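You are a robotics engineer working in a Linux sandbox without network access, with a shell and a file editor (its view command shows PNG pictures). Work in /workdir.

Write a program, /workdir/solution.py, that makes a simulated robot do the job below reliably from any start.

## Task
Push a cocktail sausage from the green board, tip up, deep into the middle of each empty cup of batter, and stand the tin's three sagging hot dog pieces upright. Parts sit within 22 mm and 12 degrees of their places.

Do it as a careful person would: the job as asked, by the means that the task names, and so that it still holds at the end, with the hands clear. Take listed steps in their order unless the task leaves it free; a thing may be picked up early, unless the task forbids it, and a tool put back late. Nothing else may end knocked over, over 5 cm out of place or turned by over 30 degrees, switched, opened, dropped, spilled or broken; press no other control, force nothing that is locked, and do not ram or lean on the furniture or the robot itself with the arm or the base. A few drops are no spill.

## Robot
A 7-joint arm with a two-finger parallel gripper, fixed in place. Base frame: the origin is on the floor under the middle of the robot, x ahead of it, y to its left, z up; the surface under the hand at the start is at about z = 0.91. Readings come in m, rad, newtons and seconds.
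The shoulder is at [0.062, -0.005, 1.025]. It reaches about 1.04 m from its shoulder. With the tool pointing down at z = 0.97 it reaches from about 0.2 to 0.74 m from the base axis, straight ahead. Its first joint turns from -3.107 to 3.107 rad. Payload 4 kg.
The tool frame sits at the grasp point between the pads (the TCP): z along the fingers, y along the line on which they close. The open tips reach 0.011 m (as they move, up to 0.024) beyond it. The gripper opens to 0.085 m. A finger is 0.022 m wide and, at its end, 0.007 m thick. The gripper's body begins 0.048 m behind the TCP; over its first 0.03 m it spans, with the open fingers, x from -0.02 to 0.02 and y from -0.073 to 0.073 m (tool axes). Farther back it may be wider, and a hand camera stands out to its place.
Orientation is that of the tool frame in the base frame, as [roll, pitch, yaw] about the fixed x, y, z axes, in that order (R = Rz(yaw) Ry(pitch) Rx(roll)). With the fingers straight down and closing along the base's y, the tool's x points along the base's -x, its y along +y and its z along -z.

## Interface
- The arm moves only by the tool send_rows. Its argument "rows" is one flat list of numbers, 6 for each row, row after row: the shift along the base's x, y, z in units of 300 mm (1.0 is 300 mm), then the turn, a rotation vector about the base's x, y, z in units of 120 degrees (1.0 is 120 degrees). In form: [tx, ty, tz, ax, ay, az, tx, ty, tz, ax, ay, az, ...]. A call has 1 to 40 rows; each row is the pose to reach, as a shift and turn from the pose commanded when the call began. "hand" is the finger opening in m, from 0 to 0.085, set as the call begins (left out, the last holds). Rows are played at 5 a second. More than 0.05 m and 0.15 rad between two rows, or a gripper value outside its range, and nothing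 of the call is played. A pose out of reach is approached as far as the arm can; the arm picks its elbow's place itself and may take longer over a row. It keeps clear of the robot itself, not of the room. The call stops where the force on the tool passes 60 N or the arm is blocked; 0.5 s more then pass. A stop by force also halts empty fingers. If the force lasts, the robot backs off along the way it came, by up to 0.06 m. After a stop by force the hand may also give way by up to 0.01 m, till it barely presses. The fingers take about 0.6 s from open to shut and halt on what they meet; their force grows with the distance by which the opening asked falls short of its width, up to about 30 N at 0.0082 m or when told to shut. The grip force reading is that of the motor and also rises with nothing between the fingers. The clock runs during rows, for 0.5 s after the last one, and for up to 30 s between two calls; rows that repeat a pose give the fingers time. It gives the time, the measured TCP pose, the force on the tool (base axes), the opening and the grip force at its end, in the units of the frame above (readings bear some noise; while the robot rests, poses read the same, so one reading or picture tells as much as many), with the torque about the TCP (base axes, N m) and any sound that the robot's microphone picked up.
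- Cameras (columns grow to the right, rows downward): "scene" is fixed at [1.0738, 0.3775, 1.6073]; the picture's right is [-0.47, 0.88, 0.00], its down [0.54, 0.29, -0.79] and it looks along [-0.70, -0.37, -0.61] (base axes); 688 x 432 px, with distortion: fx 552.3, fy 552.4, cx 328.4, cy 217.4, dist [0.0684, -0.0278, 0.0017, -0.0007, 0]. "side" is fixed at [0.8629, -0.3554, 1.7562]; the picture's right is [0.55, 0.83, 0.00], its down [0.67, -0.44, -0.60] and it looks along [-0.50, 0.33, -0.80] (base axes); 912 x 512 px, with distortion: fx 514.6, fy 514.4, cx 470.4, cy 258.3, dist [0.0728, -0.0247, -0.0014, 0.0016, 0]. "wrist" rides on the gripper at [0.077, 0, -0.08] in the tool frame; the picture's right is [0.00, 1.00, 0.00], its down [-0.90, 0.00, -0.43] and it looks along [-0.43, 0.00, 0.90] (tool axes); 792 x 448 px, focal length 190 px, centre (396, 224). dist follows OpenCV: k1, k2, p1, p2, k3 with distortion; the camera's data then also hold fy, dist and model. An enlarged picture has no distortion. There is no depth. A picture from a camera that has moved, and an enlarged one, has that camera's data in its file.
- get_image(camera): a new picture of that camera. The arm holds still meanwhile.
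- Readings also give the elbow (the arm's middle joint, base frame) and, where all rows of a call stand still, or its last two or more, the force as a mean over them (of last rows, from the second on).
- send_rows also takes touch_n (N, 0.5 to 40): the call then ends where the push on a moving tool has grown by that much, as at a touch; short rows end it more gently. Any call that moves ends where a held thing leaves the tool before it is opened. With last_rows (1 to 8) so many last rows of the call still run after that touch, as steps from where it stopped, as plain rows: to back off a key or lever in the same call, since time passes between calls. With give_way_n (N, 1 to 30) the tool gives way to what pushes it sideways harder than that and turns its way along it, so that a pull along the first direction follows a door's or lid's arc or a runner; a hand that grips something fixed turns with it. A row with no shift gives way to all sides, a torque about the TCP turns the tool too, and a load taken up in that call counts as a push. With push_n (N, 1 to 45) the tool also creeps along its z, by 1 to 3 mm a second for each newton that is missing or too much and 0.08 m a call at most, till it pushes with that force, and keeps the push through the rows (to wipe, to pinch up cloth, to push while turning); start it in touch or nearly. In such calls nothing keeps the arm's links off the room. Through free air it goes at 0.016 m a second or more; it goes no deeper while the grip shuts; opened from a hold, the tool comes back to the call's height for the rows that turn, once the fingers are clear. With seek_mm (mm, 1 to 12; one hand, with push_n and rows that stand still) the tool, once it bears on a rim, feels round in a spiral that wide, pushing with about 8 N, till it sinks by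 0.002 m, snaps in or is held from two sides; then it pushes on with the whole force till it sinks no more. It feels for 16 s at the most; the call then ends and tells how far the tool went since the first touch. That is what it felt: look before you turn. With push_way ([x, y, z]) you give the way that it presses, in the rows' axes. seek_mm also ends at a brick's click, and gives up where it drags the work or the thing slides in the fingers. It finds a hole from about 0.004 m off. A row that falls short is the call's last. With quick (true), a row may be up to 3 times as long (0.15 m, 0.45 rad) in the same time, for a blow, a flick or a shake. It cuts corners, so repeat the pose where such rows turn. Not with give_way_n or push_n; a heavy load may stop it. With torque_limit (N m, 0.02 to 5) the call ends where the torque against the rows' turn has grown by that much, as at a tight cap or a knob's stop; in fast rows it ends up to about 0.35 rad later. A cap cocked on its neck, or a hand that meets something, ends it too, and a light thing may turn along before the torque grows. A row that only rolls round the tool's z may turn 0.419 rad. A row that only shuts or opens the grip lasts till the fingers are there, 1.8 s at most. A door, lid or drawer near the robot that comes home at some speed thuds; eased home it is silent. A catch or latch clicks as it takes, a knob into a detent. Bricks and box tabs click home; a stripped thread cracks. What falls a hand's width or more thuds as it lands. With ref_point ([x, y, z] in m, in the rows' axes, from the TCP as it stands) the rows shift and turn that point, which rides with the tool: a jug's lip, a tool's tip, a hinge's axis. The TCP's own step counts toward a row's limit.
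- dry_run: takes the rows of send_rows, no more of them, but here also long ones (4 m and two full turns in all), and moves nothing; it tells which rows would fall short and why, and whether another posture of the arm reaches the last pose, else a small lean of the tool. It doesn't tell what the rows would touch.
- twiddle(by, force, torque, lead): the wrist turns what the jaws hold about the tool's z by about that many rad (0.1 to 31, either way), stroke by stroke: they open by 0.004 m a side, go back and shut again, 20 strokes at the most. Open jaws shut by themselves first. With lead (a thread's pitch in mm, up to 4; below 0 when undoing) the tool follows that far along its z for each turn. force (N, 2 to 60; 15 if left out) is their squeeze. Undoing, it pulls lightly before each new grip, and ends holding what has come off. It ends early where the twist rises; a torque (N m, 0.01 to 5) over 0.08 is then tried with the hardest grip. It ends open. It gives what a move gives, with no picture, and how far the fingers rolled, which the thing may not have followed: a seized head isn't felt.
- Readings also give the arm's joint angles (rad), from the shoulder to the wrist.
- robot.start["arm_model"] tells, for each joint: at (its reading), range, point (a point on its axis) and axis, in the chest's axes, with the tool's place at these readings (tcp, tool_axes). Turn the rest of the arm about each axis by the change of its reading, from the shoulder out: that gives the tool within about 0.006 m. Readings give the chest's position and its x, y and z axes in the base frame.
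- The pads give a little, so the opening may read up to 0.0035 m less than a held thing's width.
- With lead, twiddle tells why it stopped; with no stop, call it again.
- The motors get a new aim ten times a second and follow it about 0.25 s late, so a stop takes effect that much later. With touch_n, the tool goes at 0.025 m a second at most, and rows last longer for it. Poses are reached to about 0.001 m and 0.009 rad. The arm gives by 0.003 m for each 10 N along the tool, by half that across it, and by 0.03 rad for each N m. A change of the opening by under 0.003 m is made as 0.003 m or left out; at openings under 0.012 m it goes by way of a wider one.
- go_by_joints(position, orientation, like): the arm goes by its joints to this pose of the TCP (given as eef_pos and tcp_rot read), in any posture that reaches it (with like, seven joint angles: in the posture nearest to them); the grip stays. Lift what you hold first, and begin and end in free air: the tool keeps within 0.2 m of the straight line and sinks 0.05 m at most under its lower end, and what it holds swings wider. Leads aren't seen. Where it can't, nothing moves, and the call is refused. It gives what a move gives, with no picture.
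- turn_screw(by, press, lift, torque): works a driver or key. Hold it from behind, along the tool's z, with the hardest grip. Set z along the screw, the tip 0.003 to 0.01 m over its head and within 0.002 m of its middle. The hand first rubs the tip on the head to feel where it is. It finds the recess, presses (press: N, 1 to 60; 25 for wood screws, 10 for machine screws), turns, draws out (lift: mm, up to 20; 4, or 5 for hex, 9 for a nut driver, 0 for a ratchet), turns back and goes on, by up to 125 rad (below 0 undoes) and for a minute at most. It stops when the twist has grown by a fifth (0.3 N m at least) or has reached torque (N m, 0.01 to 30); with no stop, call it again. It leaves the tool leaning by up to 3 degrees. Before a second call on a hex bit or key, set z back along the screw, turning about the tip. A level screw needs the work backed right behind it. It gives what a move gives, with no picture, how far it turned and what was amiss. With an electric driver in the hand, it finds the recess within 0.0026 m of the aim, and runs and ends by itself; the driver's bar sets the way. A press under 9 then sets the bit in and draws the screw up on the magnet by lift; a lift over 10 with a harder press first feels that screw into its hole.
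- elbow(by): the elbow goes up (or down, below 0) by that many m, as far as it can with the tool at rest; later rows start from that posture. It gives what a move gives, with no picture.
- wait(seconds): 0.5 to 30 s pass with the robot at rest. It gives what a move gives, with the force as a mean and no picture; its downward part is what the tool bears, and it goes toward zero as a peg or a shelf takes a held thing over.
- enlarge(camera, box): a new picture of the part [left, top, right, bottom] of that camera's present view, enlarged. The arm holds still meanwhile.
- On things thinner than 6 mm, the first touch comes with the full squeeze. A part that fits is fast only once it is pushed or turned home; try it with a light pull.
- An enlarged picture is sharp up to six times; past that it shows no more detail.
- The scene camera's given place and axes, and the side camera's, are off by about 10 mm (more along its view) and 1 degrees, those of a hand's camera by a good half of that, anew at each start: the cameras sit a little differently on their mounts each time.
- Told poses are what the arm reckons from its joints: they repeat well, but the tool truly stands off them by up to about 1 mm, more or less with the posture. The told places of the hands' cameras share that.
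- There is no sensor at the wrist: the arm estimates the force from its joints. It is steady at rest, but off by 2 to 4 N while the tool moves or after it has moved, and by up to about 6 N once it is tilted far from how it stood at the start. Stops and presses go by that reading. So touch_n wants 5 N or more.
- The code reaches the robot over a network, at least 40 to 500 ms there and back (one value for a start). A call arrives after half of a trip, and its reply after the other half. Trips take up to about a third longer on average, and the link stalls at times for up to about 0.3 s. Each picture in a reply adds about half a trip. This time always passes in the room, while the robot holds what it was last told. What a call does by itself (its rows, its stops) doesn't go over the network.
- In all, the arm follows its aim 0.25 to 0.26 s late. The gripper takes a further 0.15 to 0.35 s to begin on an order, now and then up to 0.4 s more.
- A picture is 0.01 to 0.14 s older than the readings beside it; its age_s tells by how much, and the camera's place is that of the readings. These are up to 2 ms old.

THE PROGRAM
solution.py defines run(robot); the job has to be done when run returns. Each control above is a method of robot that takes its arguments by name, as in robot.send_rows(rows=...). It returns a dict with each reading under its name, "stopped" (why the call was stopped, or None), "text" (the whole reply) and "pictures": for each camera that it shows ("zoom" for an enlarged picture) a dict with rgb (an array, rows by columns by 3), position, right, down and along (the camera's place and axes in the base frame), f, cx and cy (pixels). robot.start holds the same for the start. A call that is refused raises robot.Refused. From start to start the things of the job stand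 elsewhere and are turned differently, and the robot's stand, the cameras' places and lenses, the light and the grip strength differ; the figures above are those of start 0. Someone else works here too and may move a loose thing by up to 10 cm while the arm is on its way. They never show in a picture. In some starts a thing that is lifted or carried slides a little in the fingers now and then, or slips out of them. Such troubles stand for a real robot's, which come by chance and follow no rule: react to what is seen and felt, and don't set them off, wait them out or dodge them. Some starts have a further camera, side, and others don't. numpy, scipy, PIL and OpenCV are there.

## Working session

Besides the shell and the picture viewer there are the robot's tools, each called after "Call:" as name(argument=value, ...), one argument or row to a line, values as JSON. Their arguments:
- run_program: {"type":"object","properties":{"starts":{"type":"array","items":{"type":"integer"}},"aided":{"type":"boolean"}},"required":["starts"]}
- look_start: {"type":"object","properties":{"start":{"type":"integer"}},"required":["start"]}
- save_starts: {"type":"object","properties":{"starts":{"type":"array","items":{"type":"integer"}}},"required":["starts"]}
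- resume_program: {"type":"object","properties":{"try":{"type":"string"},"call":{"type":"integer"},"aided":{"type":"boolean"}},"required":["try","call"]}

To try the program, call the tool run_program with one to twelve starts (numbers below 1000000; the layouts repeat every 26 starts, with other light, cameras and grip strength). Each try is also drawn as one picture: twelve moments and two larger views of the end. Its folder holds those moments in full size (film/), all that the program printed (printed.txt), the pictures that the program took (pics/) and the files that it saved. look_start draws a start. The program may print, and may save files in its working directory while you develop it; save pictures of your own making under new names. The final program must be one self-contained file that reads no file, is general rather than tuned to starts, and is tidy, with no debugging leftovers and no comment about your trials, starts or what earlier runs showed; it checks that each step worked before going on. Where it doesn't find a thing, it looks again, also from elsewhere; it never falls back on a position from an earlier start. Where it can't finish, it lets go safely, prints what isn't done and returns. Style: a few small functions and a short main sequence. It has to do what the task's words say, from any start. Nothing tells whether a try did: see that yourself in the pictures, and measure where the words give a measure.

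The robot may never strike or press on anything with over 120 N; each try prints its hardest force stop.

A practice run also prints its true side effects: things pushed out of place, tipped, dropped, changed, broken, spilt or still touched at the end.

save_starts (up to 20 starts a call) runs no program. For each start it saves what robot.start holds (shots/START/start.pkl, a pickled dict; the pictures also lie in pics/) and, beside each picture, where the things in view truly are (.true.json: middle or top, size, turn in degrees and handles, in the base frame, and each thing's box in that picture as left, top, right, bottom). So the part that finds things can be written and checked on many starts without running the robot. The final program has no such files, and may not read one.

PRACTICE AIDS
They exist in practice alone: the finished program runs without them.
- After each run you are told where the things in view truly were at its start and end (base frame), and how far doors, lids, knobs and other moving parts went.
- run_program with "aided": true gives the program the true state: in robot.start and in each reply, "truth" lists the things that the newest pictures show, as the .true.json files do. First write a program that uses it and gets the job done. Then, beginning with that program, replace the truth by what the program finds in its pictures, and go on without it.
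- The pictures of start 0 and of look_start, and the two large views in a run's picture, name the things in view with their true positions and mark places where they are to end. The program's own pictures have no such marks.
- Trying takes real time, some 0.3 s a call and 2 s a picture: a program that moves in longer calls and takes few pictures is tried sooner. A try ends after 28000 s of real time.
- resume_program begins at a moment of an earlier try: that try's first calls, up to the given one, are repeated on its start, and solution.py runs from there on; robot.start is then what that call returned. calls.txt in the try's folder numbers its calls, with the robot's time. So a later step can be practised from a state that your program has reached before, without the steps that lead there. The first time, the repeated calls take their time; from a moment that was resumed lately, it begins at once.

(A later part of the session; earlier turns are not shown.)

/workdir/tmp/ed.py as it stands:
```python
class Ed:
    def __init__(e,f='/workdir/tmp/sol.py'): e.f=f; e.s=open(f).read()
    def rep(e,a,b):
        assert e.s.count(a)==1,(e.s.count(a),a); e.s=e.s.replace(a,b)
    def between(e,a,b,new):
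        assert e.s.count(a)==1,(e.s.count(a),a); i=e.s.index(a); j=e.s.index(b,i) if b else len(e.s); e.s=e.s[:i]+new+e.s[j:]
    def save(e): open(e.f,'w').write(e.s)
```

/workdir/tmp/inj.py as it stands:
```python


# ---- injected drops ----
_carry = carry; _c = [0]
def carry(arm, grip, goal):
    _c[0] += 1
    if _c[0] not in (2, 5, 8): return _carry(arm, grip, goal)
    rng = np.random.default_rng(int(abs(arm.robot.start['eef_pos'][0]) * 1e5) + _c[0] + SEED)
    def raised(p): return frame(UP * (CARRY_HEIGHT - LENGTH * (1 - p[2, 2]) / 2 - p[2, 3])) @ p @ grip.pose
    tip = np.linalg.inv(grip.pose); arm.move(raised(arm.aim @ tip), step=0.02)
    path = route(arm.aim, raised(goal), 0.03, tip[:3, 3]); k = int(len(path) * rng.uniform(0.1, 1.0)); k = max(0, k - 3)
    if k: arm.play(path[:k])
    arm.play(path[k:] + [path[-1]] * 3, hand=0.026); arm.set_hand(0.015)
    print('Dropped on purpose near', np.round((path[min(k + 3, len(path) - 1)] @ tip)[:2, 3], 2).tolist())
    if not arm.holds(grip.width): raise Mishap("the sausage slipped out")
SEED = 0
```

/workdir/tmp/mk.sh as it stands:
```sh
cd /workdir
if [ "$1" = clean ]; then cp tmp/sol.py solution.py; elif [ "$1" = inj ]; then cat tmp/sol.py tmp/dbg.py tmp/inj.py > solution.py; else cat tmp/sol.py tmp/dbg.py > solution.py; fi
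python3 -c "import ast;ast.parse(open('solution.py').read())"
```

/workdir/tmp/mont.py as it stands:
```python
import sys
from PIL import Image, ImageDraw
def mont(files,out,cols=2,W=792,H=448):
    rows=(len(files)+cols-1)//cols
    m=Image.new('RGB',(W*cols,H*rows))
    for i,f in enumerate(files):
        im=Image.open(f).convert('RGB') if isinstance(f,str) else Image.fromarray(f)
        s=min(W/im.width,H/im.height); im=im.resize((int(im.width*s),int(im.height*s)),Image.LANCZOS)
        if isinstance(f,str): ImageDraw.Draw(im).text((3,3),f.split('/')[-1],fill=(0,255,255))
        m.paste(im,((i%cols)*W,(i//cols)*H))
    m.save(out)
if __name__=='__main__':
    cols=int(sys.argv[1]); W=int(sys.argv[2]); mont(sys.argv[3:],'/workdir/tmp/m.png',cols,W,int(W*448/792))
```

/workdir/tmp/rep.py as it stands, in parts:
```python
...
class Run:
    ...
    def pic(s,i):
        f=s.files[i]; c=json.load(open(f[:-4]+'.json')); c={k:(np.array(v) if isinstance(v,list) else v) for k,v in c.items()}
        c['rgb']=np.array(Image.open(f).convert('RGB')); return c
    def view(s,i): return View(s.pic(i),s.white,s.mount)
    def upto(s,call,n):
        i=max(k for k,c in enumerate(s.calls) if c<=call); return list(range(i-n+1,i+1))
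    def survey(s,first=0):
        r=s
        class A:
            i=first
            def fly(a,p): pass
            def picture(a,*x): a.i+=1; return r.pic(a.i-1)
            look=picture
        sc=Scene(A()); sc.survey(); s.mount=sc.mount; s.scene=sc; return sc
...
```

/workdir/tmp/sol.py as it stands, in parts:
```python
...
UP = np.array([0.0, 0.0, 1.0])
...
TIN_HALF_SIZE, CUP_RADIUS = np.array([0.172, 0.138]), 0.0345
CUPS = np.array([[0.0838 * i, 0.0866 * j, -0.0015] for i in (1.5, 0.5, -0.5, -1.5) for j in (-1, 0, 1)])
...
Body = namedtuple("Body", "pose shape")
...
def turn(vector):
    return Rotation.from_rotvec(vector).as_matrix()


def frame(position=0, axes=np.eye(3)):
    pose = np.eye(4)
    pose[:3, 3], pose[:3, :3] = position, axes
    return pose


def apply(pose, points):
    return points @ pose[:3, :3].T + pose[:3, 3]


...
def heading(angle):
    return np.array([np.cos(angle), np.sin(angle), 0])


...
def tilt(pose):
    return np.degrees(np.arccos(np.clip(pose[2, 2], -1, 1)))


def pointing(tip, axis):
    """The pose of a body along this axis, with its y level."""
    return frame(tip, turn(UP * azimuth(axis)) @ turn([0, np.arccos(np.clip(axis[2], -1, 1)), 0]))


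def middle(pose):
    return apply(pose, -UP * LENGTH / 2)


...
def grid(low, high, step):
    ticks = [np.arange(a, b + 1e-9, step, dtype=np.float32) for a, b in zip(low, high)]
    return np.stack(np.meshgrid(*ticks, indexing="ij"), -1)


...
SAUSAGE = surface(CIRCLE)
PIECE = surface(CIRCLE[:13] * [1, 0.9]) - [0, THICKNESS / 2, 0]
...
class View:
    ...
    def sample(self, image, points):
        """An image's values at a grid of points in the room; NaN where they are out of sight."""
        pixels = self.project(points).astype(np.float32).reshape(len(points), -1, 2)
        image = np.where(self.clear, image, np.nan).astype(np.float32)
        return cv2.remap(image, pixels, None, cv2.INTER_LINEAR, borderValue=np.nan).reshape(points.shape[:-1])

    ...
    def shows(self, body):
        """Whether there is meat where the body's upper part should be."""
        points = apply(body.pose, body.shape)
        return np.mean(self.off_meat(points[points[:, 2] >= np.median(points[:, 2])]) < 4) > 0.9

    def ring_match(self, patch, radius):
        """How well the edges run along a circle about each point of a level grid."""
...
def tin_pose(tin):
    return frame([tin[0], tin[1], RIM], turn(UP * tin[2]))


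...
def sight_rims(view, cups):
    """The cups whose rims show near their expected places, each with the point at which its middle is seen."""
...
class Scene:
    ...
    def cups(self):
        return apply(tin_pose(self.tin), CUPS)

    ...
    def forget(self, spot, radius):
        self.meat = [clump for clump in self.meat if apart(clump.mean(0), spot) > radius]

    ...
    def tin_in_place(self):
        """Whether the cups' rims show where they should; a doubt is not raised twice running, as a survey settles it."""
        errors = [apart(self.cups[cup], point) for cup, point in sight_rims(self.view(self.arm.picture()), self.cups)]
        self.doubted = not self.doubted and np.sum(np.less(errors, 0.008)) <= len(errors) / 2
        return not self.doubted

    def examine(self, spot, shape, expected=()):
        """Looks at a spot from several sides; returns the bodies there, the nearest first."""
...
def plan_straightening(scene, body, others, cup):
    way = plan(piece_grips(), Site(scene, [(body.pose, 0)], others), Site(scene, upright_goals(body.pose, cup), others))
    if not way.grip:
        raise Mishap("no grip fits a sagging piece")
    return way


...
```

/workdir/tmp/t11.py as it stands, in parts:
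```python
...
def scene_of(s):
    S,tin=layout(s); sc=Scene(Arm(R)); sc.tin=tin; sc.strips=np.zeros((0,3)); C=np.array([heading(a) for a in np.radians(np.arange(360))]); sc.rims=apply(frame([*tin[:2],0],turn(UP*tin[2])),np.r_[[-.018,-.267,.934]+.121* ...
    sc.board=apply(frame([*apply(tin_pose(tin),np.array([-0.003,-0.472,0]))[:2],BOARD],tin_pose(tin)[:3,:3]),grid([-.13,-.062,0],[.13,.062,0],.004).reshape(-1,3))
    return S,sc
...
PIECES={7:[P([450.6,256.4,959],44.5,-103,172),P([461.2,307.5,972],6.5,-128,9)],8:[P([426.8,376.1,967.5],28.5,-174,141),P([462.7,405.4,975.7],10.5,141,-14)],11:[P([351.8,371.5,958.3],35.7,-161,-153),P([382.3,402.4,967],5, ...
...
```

```bash
cd /workdir/tmp && python3 - <<'E'
from ed import Ed
e=Ed()
e.between('def sight_rims(view, cups):','def fit_tin','''def sight_rims(view, cups):
    """The cups whose places are in sight, each with the point near it about which a rim shows; NaN if none does."""
    span, sightings = np.array([0.054, 0.054, 0]), []
    for index, cup in enumerate(cups):
        patch = grid(cup - span, cup + span, 0.001)[:, :, 0]
        if np.isnan(view.sample(view.redness, patch)).mean() < 0.35:
            score = view.ring_match(patch, CUP_RADIUS)[40:-40, 40:-40]
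            peak = np.maximum(score - 0.8 * score.max(), 0) if score.max() > 0.2 else score * np.nan
            sightings.append((index, np.einsum("ij,ijk", peak, patch[40:-40, 40:-40]) / peak.sum()))
    return sightings


''')
e.rep('''                     for cup, point in sight_rims(view, apply(tin_pose(unknowns), CUPS))]''','''                     for cup, point in sight_rims(view, apply(tin_pose(unknowns), CUPS)) if np.isfinite(point).all()]''')
e.rep('np.sum(np.less(errors, 0.008)) <= len(errors) / 2','np.sum(np.less(errors, 0.008)) < len(errors) / 2')
e.rep('''        inside, outside = (cv2.distanceTransform(mask, cv2.DIST_L2, 5) - 0.5 for mask in (meat, 1 - meat))
        return cv2.GaussianBlur(np.where(meat, -inside, outside), (0, 0), 1)''','''        inside, outside = (cv2.distanceTransform(mask, cv2.DIST_L2, 5) - 0.5 for mask in (meat, 1 - meat))
        return cv2.GaussianBlur(np.where(meat, -inside, outside).clip(-999, 999), (0, 0), 1)''')
e.save()
E
cat > t35.py <<'E'
# a sausage that vanishes from some or all of the views
from rep import *
import warnings; warnings.simplefilter('error')
r=Run('017_start68'); sc=r.survey(); print(sc.tin)
ids=r.upto(296,3); blank=r.pic(r.upto(299,1)[0])
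for gone in ((),(2,),(1,2),(0,1,2)):
    pics=[r.pic(i) for i in ids]
    for k in gone: pics[k]['rgb']=np.zeros_like(pics[k]['rgb'])+np.median(pics[k]['rgb'][:50].reshape(-1,3),0).astype(np.uint8)
    it=iter(pics); sc.arm.look=lambda *a: next(it)
    B=sc.examine(np.array([.6143,.2381,.9222]),SAUSAGE,[pointing(np.array([.6332,.2548,.92]),heading(.77))]); print(gone,[middle(b.pose) for b in B])
b=Body(pointing(np.array([.6332,.2548,.92]),heading(.77)),SAUSAGE); print(sc.view(blank).shows(b))
sc.arm.picture=lambda:r.pic(r.upto(273,1)[0])
t=sc.tin.copy()
for d in ([0,0,0],[.006,0,0],[.012,0,0],[.03,.02,0],[.06,.06,0],[0,-.1,.3],[.3,0,0]):
    sc.tin=t+d; sc.doubted=False; print(d,sc.tin_in_place())
E
python3 t35.py
```

```text
[0.21 0.42 0.8 ]
() [array([0.62, 0.24, 0.92])]
(2,) [array([0.62, 0.24, 0.92])]
(1, 2) []
(0, 1, 2) []
False
[0, 0, 0] True
[0.006, 0, 0] True
[0.012, 0, 0] False
[0.03, 0.02, 0] False
[0.06, 0.06, 0] True
[0, -0.1, 0.3] False
[0.3, 0, 0] FalseException ignored in: <_io.FileIO name='/workdir/runs/017_start68/calls.txt' mode='rb' closefd=True>
Traceback (most recent call last):
  File "/workdir/tmp/rep.py", line 12, in __init__
    calls=[l.split() for l in open(s.d+'/calls.txt')]
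ResourceWarning: unclosed file <_io.TextIOWrapper name='/workdir/runs/017_start68/calls.txt' mode='r' encoding='UTF-8'>
Exception ignored in: <_io.FileIO name='/workdir/runs/017_start68/pics/004_wrist.json' mode='rb' closefd=True>
Traceback (most recent call last):
  File "/workdir/tmp/rep.py", line 19, in pic
    f=s.files[i]; c=json.load(open(f[:-4]+'.json')); c={k:(np.array(v) if isinstance(v,list) else v) for k,v in c.items()}
ResourceWarning: unclosed file <_io.TextIOWrapper name='/workdir/runs/017_start68/pics/004_wrist.json' mode='r' encoding='UTF-8'>
Exception ignored in: <_io.FileIO name='/workdir/runs/017_start68/pics/007_wrist.json' mode='rb' closefd=True>
Traceback (most recent call last):
  File "/workdir/tmp/rep.py", line 19, in pic
    f=s.files[i]; c=json.load(open(f[:-4]+'.json')); c={k:(np.array(v) if isinstance(v,list) else v) for k,v in c.items()}
ResourceWarning: unclosed file <_io.TextIOWrapper name='/workdir/runs/017_start68/pics/007_wrist.json' mode='r' encoding='UTF-8'>
Exception ignored in: <_io.FileIO name='/workdir/runs/017_start68/pics/011_wrist.json' mode='rb' closefd=True>
Traceback (most recent call last):
  File "/workdir/tmp/rep.py", line 19, in pic
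    f=s.files[i]; c=json.load(open(f[:-4]+'.json')); c={k:(np.array(v) if isinstance(v,list) else v) for k,v in c.items()}
ResourceWarning: unclosed file <_io.TextIOWrapper name='/workdir/runs/017_start68/pics/011_wrist.json' mode='r' encoding='UTF-8'>
Exception ignored in: <_io.FileIO name='/workdir/runs/017_start68/pics/014_wrist.json' mode='rb' closefd=True>
Traceback (most recent call last):
  File "/workdir/tmp/rep.py", line 19, in pic
    f=s.files[i]; c=json.load(open(f[:-4]+'.json')); c={k:(np.array(v) if isinstance(v,list) else v) for k,v in c.items()}
ResourceWarning: unclosed file <_io.TextIOWrapper name='/workdir/runs/017_start68/pics/014_wrist.json' mode='r' encoding='UTF-8'>
Exception ignored in: <_io.FileIO name='/workdir/runs/017_start68/pics/018_wrist.json' mode='rb' closefd=True>
Traceback (most recent call last):
  File "/workdir/tmp/rep.py", line 19, in pic
    f=s.files[i]; c=json.load(open(f[:-4]+'.json')); c={k:(np.array(v) if isinstance(v,list) else v) for k,v in c.items()}
ResourceWarning: unclosed file <_io.TextIOWrapper name='/workdir/runs/017_start68/pics/018_wrist.json' mode='r' encoding='UTF-8'>
Exception ignored in: <_io.FileIO name='/workdir/runs/017_start68/pics/021_wrist.json' mode='rb' closefd=True>
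Traceback (most recent call last):
  File "/workdir/tmp/rep.py", line 19, in pic
    f=s.files[i]; c=json.load(open(f[:-4]+'.json')); c={k:(np.array(v) if isinstance(v,list) else v) for k,v in c.items()}
ResourceWarning: unclosed file <_io.TextIOWrapper name='/workdir/runs/017_start68/pics/021_wrist.json' mode='r' encoding='UTF-8'>
Exception ignored in: <_io.FileIO name='/workdir/runs/017_start68/pics/025_wrist.json' mode='rb' closefd=True>
Traceback (most recent call last):
  File "/workdir/tmp/rep.py", line 19, in pic
    f=s.files[i]; c=json.load(open(f[:-4]+'.json')); c={k:(np.array(v) if isinstance(v,list) else v) for k,v in c.items()}
ResourceWarning: unclosed file <_io.TextIOWrapper name='/workdir/runs/017_start68/pics/025_wrist.json' mode='r' encoding='UTF-8'>
Exception ignored in: <_io.FileIO name='/workdir/runs/017_start68/pics/028_wrist.json' mode='rb' closefd=True>
Traceback (most recent call last):
  File "/workdir/tmp/rep.py", line 19, in pic
    f=s.files[i]; c=json.load(open(f[:-4]+'.json')); c={k:(np.array(v) if isinstance(v,list) else v) for k,v in c.items()}
ResourceWarning: unclosed file <_io.TextIOWrapper name='/workdir/runs/017_start68/pics/028_wrist.json' mode='r' encoding='UTF-8'>
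Exception ignored in: <_io.FileIO name='/workdir/runs/017_start68/pics/004_wrist.json' mode='rb' closefd=True>
Traceback (most recent call last):
  File "/workdir/tmp/rep.py", line 19, in pic
    f=s.files[i]; c=json.load(open(f[:-4]+'.json')); c={k:(np.array(v) if isinstance(v,list) else v) for k,v in c.items()}
ResourceWarning: unclosed file <_io.TextIOWrapper name='/workdir/runs/017_start68/pics/004_wrist.json' mode='r' encoding='UTF-8'>
Exception ignored in: <_io.FileIO name='/workdir/runs/017_start68/pics/007_wrist.json' mode='rb' closefd=True>
Traceback (most recent call last):
  File "/workdir/tmp/rep.py", line 19, in pic
    f=s.files[i]; c=json.load(open(f[:-4]+'.json')); c={k:(np.array(v) if isinstance(v,list) else v) for k,v in c.items()}
ResourceWarning: unclosed file <_io.TextIOWrapper name='/workdir/runs/017_start68/pics/007_wrist.json' mode='r' encoding='UTF-8'>
Exception ignored in: <_io.FileIO name='/workdir/runs/017_start68/pics/011_wrist.json' mode='rb' closefd=True>
Traceback (most recent call last):
  File "/workdir/tmp/rep.py", line 19, in pic
    f=s.files[i]; c=json.load(open(f[:-4]+'.json')); c={k:(np.array(v) if isinstance(v,list) else v) for k,v in c.items()}
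ResourceWarning: unclosed file <_io.TextIOWrapper name='/workdir/runs/017_start68/pics/011_wrist.json' mode='r' encoding='UTF-8'>
Exception ignored in: <_io.FileIO name='/workdir/runs/017_start68/pics/014_wrist.json' mode='rb' closefd=True>
Traceback (most recent call last):
  File "/workdir/tmp/rep.py", line 19, in pic
    f=s.files[i]; c=json.load(open(f[:-4]+'.json')); c={k:(np.array(v) if isinstance(v,list) else v) for k,v in c.items()}
ResourceWarning: unclosed file <_io.TextIOWrapper name='/workdir/runs/017_start68/pics/014_wrist.json' mode='r' encoding='UTF-8'>
Exception ignored in: <_io.FileIO name='/workdir/runs/017_start68/pics/018_wrist.json' mode='rb' closefd=True>
Traceback (most recent call last):
  File "/workdir/tmp/rep.py", line 19, in pic
    f=s.files[i]; c=json.load(open(f[:-4]+'.json')); c={k:(np.array(v) if isinstance(v,list) else v) for k,v in c.items()}
ResourceWarning: unclosed file <_io.TextIOWrapper name='/workdir/runs/017_start68/pics/018_wrist.json' mode='r' encoding='UTF-8'>
Exception ignored in: <_io.FileIO name='/workdir/runs/017_start68/pics/021_wrist.json' mode='rb' closefd=True>
Traceback (most recent call last):
  File "/workdir/tmp/rep.py", line 19, in pic
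    f=s.files[i]; c=json.load(open(f[:-4]+'.json')); c={k:(np.array(v) if isinstance(v,list) else v) for k,v in c.items()}
ResourceWarning: unclosed file <_io.TextIOWrapper name='/workdir/runs/017_start68/pics/021_wrist.json' mode='r' encoding='UTF-8'>
Exception ignored in: <_io.FileIO name='/workdir/runs/017_start68/pics/025_wrist.json' mode='rb' closefd=True>
Traceback (most recent call last):
  File "/workdir/tmp/rep.py", line 19, in pic
    f=s.files[i]; c=json.load(open(f[:-4]+'.json')); c={k:(np.array(v) if isinstance(v,list) else v) for k,v in c.items()}
ResourceWarning: unclosed file <_io.TextIOWrapper name='/workdir/runs/017_start68/pics/025_wrist.json' mode='r' encoding='UTF-8'>
Exception ignored in: <_io.FileIO name='/workdir/runs/017_start68/pics/028_wrist.json' mode='rb' closefd=True>
Traceback (most recent call last):
  File "/workdir/tmp/rep.py", line 19, in pic
    f=s.files[i]; c=json.load(open(f[:-4]+'.json')); c={k:(np.array(v) if isinstance(v,list) else v) for k,v in c.items()}
ResourceWarning: unclosed file <_io.TextIOWrapper name='/workdir/runs/017_start68/pics/028_wrist.json' mode='r' encoding='UTF-8'>
Exception ignored in: <_io.FileIO name='/workdir/runs/017_start68/pics/032_zoom.json' mode='rb' closefd=True>
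Traceback (most recent call last):
  File "/workdir/tmp/rep.py", line 19, in pic
    f=s.files[i]; c=json.load(open(f[:-4]+'.json')); c={k:(np.array(v) if isinstance(v,list) else v) for k,v in c.items()}
ResourceWarning: unclosed file <_io.TextIOWrapper name='/workdir/runs/017_start68/pics/032_zoom.json' mode='r' encoding='UTF-8'>
Exception ignored in: <_io.FileIO name='/workdir/runs/017_start68/pics/036_zoom.json' mode='rb' closefd=True>
Traceback (most recent call last):
  File "/workdir/tmp/rep.py", line 19, in pic
    f=s.files[i]; c=json.load(open(f[:-4]+'.json')); c={k:(np.array(v) if isinstance(v,list) else v) for k,v in c.items()}
ResourceWarning: unclosed file <_io.TextIOWrapper name='/workdir/runs/017_start68/pics/036_zoom.json' mode='r' encoding='UTF-8'>
Exception ignored in: <_io.FileIO name='/workdir/runs/017_start68/pics/039_zoom.json' mode='rb' closefd=True>
Traceback (most recent call last):
  File "/workdir/tmp/rep.py", line 19, in pic
    f=s.files[i]; c=json.load(open(f[:-4]+'.json')); c={k:(np.array(v) if isinstance(v,list) else v) for k,v in c.items()}
ResourceWarning: unclosed file <_io.TextIOWrapper name='/workdir/runs/017_start68/pics/039_zoom.json' mode='r' encoding='UTF-8'>
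Exception ignored in: <_io.FileIO name='/workdir/runs/017_start68/pics/043_zoom.json' mode='rb' closefd=True>
Traceback (most recent call last):
  File "/workdir/tmp/rep.py", line 19, in pic
    f=s.files[i]; c=json.load(open(f[:-4]+'.json')); c={k:(np.array(v) if isinstance(v,list) else v) for k,v in c.items()}
ResourceWarning: unclosed file <_io.TextIOWrapper name='/workdir/runs/017_start68/pics/043_zoom.json' mode='r' encoding='UTF-8'>
Exception ignored in: <_io.FileIO name='/workdir/runs/017_start68/pics/340_zoom.json' mode='rb' closefd=True>
Traceback (most recent call last):
  File "/workdir/tmp/rep.py", line 19, in pic
    f=s.files[i]; c=json.load(open(f[:-4]+'.json')); c={k:(np.array(v) if isinstance(v,list) else v) for k,v in c.items()}
ResourceWarning: unclosed file <_io.TextIOWrapper name='/workdir/runs/017_start68/pics/340_zoom.json' mode='r' encoding='UTF-8'>
Exception ignored in: <_io.FileIO name='/workdir/runs/017_start68/pics/331_zoom.json' mode='rb' closefd=True>
Traceback (most recent call last):
  File "/workdir/tmp/rep.py", line 19, in pic
    f=s.files[i]; c=json.load(open(f[:-4]+'.json')); c={k:(np.array(v) if isinstance(v,list) else v) for k,v in c.items()}
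ResourceWarning: unclosed file <_io.TextIOWrapper name='/workdir/runs/017_start68/pics/331_zoom.json' mode='r' encoding='UTF-8'>
Exception ignored in: <_io.FileIO name='/workdir/runs/017_start68/pics/334_zoom.json' mode='rb' closefd=True>
Traceback (most recent call last):
  File "/workdir/tmp/rep.py", line 19, in pic
    f=s.files[i]; c=json.load(open(f[:-4]+'.json')); c={k:(np.array(v) if isinstance(v,list) else v) for k,v in c.items()}
ResourceWarning: unclosed file <_io.TextIOWrapper name='/workdir/runs/017_start68/pics/334_zoom.json' mode='r' encoding='UTF-8'>
Exception ignored in: <_io.FileIO name='/workdir/runs/017_start68/pics/337_zoom.json' mode='rb' closefd=True>
Traceback (most recent call last):
  File "/workdir/tmp/rep.py", line 19, in pic
    f=s.files[i]; c=json.load(open(f[:-4]+'.json')); c={k:(np.array(v) if isinstance(v,list) else v) for k,v in c.items()}
ResourceWarning: unclosed file <_io.TextIOWrapper name='/workdir/runs/017_start68/pics/337_zoom.json' mode='r' encoding='UTF-8'>
Exception ignored in: <_io.FileIO name='/workdir/runs/017_start68/pics/331_zoom.json' mode='rb' closefd=True>
Traceback (most recent call last):
  File "/workdir/tmp/rep.py", line 19, in pic
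    f=s.files[i]; c=json.load(open(f[:-4]+'.json')); c={k:(np.array(v) if isinstance(v,list) else v) for k,v in c.items()}
ResourceWarning: unclosed file <_io.TextIOWrapper name='/workdir/runs/017_start68/pics/331_zoom.json' mode='r' encoding='UTF-8'>
Exception ignored in: <_io.FileIO name='/workdir/runs/017_start68/pics/334_zoom.json' mode='rb' closefd=True>
Traceback (most recent call last):
  File "/workdir/tmp/rep.py", line 19, in pic
    f=s.files[i]; c=json.load(open(f[:-4]+'.json')); c={k:(np.array(v) if isinstance(v,list) else v) for k,v in c.items()}
ResourceWarning: unclosed file <_io.TextIOWrapper name='/workdir/runs/017_start68/pics/334_zoom.json' mode='r' encoding='UTF-8'>
Exception ignored in: <_io.FileIO name='/workdir/runs/017_start68/pics/337_zoom.json' mode='rb' closefd=True>
Traceback (most recent call last):
  File "/workdir/tmp/rep.py", line 19, in pic
    f=s.files[i]; c=json.load(open(f[:-4]+'.json')); c={k:(np.array(v) if isinstance(v,list) else v) for k,v in c.items()}
ResourceWarning: unclosed file <_io.TextIOWrapper name='/workdir/runs/017_start68/pics/337_zoom.json' mode='r' encoding='UTF-8'>
Exception ignored in: <_io.FileIO name='/workdir/runs/017_start68/pics/331_zoom.json' mode='rb' closefd=True>
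Traceback (most recent call last):
  File "/workdir/tmp/rep.py", line 19, in pic
    f=s.files[i]; c=json.load(open(f[:-4]+'.json')); c={k:(np.array(v) if isinstance(v,list) else v) for k,v in c.items()}
ResourceWarning: unclosed file <_io.TextIOWrapper name='/workdir/runs/017_start68/pics/331_zoom.json' mode='r' encoding='UTF-8'>
Exception ignored in: <_io.FileIO name='/workdir/runs/017_start68/pics/334_zoom.json' mode='rb' closefd=True>
Traceback (most recent call last):
  File "/workdir/tmp/rep.py", line 19, in pic
    f=s.files[i]; c=json.load(open(f[:-4]+'.json')); c={k:(np.array(v) if isinstance(v,list) else v) for k,v in c.items()}
ResourceWarning: unclosed file <_io.TextIOWrapper name='/workdir/runs/017_start68/pics/334_zoom.json' mode='r' encoding='UTF-8'>
Exception ignored in: <_io.FileIO name='/workdir/runs/017_start68/pics/337_zoom.json' mode='rb' closefd=True>
Traceback (most recent call last):
  File "/workdir/tmp/rep.py", line 19, in pic
    f=s.files[i]; c=json.load(open(f[:-4]+'.json')); c={k:(np.array(v) if isinstance(v,list) else v) for k,v in c.items()}
ResourceWarning: unclosed file <_io.TextIOWrapper name='/workdir/runs/017_start68/pics/337_zoom.json' mode='r' encoding='UTF-8'>
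Exception ignored in: <_io.FileIO name='/workdir/runs/017_start68/pics/331_zoom.json' mode='rb' closefd=True>
Traceback (most recent call last):
  File "/workdir/tmp/rep.py", line 19, in pic
    f=s.files[i]; c=json.load(open(f[:-4]+'.json')); c={k:(np.array(v) if isinstance(v,list) else v) for k,v in c.items()}
ResourceWarning: unclosed file <_io.TextIOWrapper name='/workdir/runs/017_start68/pics/331_zoom.json' mode='r' encoding='UTF-8'>
Exception ignored in: <_io.FileIO name='/workdir/runs/017_start68/pics/334_zoom.json' mode='rb' closefd=True>
Traceback (most recent call last):
  File "/workdir/tmp/rep.py", line 19, in pic
    f=s.files[i]; c=json.load(open(f[:-4]+'.json')); c={k:(np.array(v) if isinstance(v,list) else v) for k,v in c.items()}
ResourceWarning: unclosed file <_io.TextIOWrapper name='/workdir/runs/017_start68/pics/334_zoom.json' mode='r' encoding='UTF-8'>
Exception ignored in: <_io.FileIO name='/workdir/runs/017_start68/pics/337_zoom.json' mode='rb' closefd=True>
Traceback (most recent call last):
  File "/workdir/tmp/rep.py", line 19, in pic
    f=s.files[i]; c=json.load(open(f[:-4]+'.json')); c={k:(np.array(v) if isinstance(v,list) else v) for k,v in c.items()}
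ResourceWarning: unclosed file <_io.TextIOWrapper name='/workdir/runs/017_start68/pics/337_zoom.json' mode='r' encoding='UTF-8'>
Exception ignored in: <_io.FileIO name='/workdir/runs/017_start68/pics/313_wrist.json' mode='rb' closefd=True>
Traceback (most recent call last):
  File "/workdir/tmp/rep.py", line 19, in pic
    f=s.files[i]; c=json.load(open(f[:-4]+'.json')); c={k:(np.array(v) if isinstance(v,list) else v) for k,v in c.items()}
ResourceWarning: unclosed file <_io.TextIOWrapper name='/workdir/runs/017_start68/pics/313_wrist.json' mode='r' encoding='UTF-8'>
Exception ignored in: <_io.FileIO name='/workdir/runs/017_start68/pics/313_wrist.json' mode='rb' closefd=True>
Traceback (most recent call last):
  File "/workdir/tmp/rep.py", line 19, in pic
    f=s.files[i]; c=json.load(open(f[:-4]+'.json')); c={k:(np.array(v) if isinstance(v,list) else v) for k,v in c.items()}
ResourceWarning: unclosed file <_io.TextIOWrapper name='/workdir/runs/017_start68/pics/313_wrist.json' mode='r' encoding='UTF-8'>
Exception ignored in: <_io.FileIO name='/workdir/runs/017_start68/pics/313_wrist.json' mode='rb' closefd=True>
Traceback (most recent call last):
  File "/workdir/tmp/rep.py", line 19, in pic
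    f=s.files[i]; c=json.load(open(f[:-4]+'.json')); c={k:(np.array(v) if isinstance(v,list) else v) for k,v in c.items()}
ResourceWarning: unclosed file <_io.TextIOWrapper name='/workdir/runs/017_start68/pics/313_wrist.json' mode='r' encoding='UTF-8'>
Exception ignored in: <_io.FileIO name='/workdir/runs/017_start68/pics/313_wrist.json' mode='rb' closefd=True>
Traceback (most recent call last):
  File "/workdir/tmp/rep.py", line 19, in pic
    f=s.files[i]; c=json.load(open(f[:-4]+'.json')); c={k:(np.array(v) if isinstance(v,list) else v) for k,v in c.items()}
ResourceWarning: unclosed file <_io.TextIOWrapper name='/workdir/runs/017_start68/pics/313_wrist.json' mode='r' encoding='UTF-8'>
Exception ignored in: <_io.FileIO name='/workdir/runs/017_start68/pics/313_wrist.json' mode='rb' closefd=True>
Traceback (most recent call last):
  File "/workdir/tmp/rep.py", line 19, in pic
    f=s.files[i]; c=json.load(open(f[:-4]+'.json')); c={k:(np.array(v) if isinstance(v,list) else v) for k,v in c.items()}
ResourceWarning: unclosed file <_io.TextIOWrapper name='/workdir/runs/017_start68/pics/313_wrist.json' mode='r' encoding='UTF-8'>
Exception ignored in: <_io.FileIO name='/workdir/runs/017_start68/pics/313_wrist.json' mode='rb' closefd=True>
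Traceback (most recent call last):
  File "/workdir/tmp/rep.py", line 19, in pic
    f=s.files[i]; c=json.load(open(f[:-4]+'.json')); c={k:(np.array(v) if isinstance(v,list) else v) for k,v in c.items()}
ResourceWarning: unclosed file <_io.TextIOWrapper name='/workdir/runs/017_start68/pics/313_wrist.json' mode='r' encoding='UTF-8'>
Exception ignored in: <_io.FileIO name='/workdir/runs/017_start68/pics/313_wrist.json' mode='rb' closefd=True>
Traceback (most recent call last):
  File "/workdir/tmp/rep.py", line 19, in pic
    f=s.files[i]; c=json.load(open(f[:-4]+'.json')); c={k:(np.array(v) if isinstance(v,list) else v) for k,v in c.items()}
ResourceWarning: unclosed file <_io.TextIOWrapper name='/workdir/runs/017_start68/pics/313_wrist.json' mode='r' encoding='UTF-8'>
```

```bash
cd /workdir/tmp && cat > t36.py <<'E'
from t11 import *
from multiprocessing import Pool
def f(s):
    rng=np.random.default_rng(s); out=[]
    for rep in range(5):
        S,sc=scene_of(s); T=frame([*sc.tin[:2],0],turn(UP*sc.tin[2]))
        def n(p): return frame(p[:3,3]+rng.normal(size=3)*.0012,turn(rng.normal(size=3)*.04)@p[:3,:3])
        pcs={k:[Body(n(T@p),PIECE) for p in v] for k,v in PIECES.items()}
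        fat=lambda P:np.concatenate([P+d for d in .003*np.r_[np.eye(3),-np.eye(3)]])[::3]
        sc.meat=[fat(apply(b.pose,b.shape)) for v in pcs.values() for b in v]+[fat(apply(n(frame([*sc.cups[k][:2],.96])),SAUSAGE)) for k in (0,1,2,3,4,5,6,9,10)]
        for k,(a,b) in pcs.items():
            sc.forget(sc.cups[k],.048); o=[]
            while tilt(a.pose)>12:
                try: w=plan_straightening(sc,a,[b],sc.cups[k])
                except Mishap: o.append('FAIL'); break
                o.append('%.0f'%w.cost); a=Body(w.goal,PIECE)
            sc.meat+=[apply(a.pose,PIECE),apply(b.pose,PIECE)]
            if len(o)>1 or o==['FAIL'] or float(o[0])>7: out.append('%d:'%k+'>'.join(o))
    return s,np.round(sc.tin,2),out
for o in Pool(4).imap(f,range(26)): print(*o)
E
nproc; OMP_NUM_THREADS=1 timeout 560 python3 t36.py 2>&1 | tail -30
```

```text
2
0 [0.5 0.3 0. ] []
1 [0.45 0.3  0.  ] ['7:10>3']
2 [0.25 0.46 0.79] []
3 [0.21 0.49 0.79] ['11:11>6', '11:11>5', '7:8']
4 [0.25 0.53 0.79] []
5 [0.18 0.53 0.79] ['7:9>3']
6 [0.25 0.53 0.79] ['11:10>4', '7:8']
7 [0.18 0.53 0.79] []
8 [0.45 0.2  0.  ] ['7:10', '11:10>4', '11:10>5']
9 [0.25 0.53 0.79] []
10 [0.35 0.55 0.  ] ['7:10>4', '8:9>3']
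11 [0.14 0.49 0.79] ['7:8']
12 [0.25 0.53 0.79] []
13 [0.14 0.57 0.79] ['11:10>5']
14 [0.18 0.53 0.79] []
15 [0.45 0.3  0.  ] ['7:9>3', '7:10>4']
16 [0.21 0.42 0.79] ['7:11>4']
17 [0.21 0.57 0.79] []
18 [0.45 0.3  0.  ] ['7:8']
19 [0.21 0.49 0.79] ['11:10>4']
20 [0.45 0.3  0.  ] []
21 [0.25 0.46 0.79] ['7:8']
22 [0.21 0.49 0.79] ['7:8']
23 [0.21 0.49 0.79] []
24 [0.55 0.35 0.  ] ['7:8', '11:9>4', '11:9>4']
25 [0.5 0.3 0. ] []
```

```bash
cd /workdir && awk 'length>120{print FILENAME": "FNR": "length}' tmp/sol.py; python3 -m pyflakes tmp/sol.py 2>&1 | head; cd tmp && python3 - <<'E'
from ed import Ed
e=Ed()
e.rep('''            ends = [frame(UP * (height - self.aim[2, 3]) + pull * inward) @ self.aim for pull in np.arange(0, 0.2, 0.01)]
''','''            lift = UP * (height - self.aim[2, 3])
            ends = [frame(lift + pull * inward) @ self.aim for pull in np.arange(0, 0.2, 0.01)]
''')
e.rep('''        """Whether the cups' rims show where they should; a doubt is not raised twice running, as a survey settles it."""''','''        """Whether the rims in sight show where they should. A survey settles a doubt, so none follows another."""''')
e.save()
E
cd ..; awk 'length>120{print FILENAME": "FNR": "length}' tmp/sol.py; sh tmp/mk.sh
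```

```text
tmp/sol.py: 228: 121
tmp/sol.py: 613: 121
python3.13: No module named pyflakes
```

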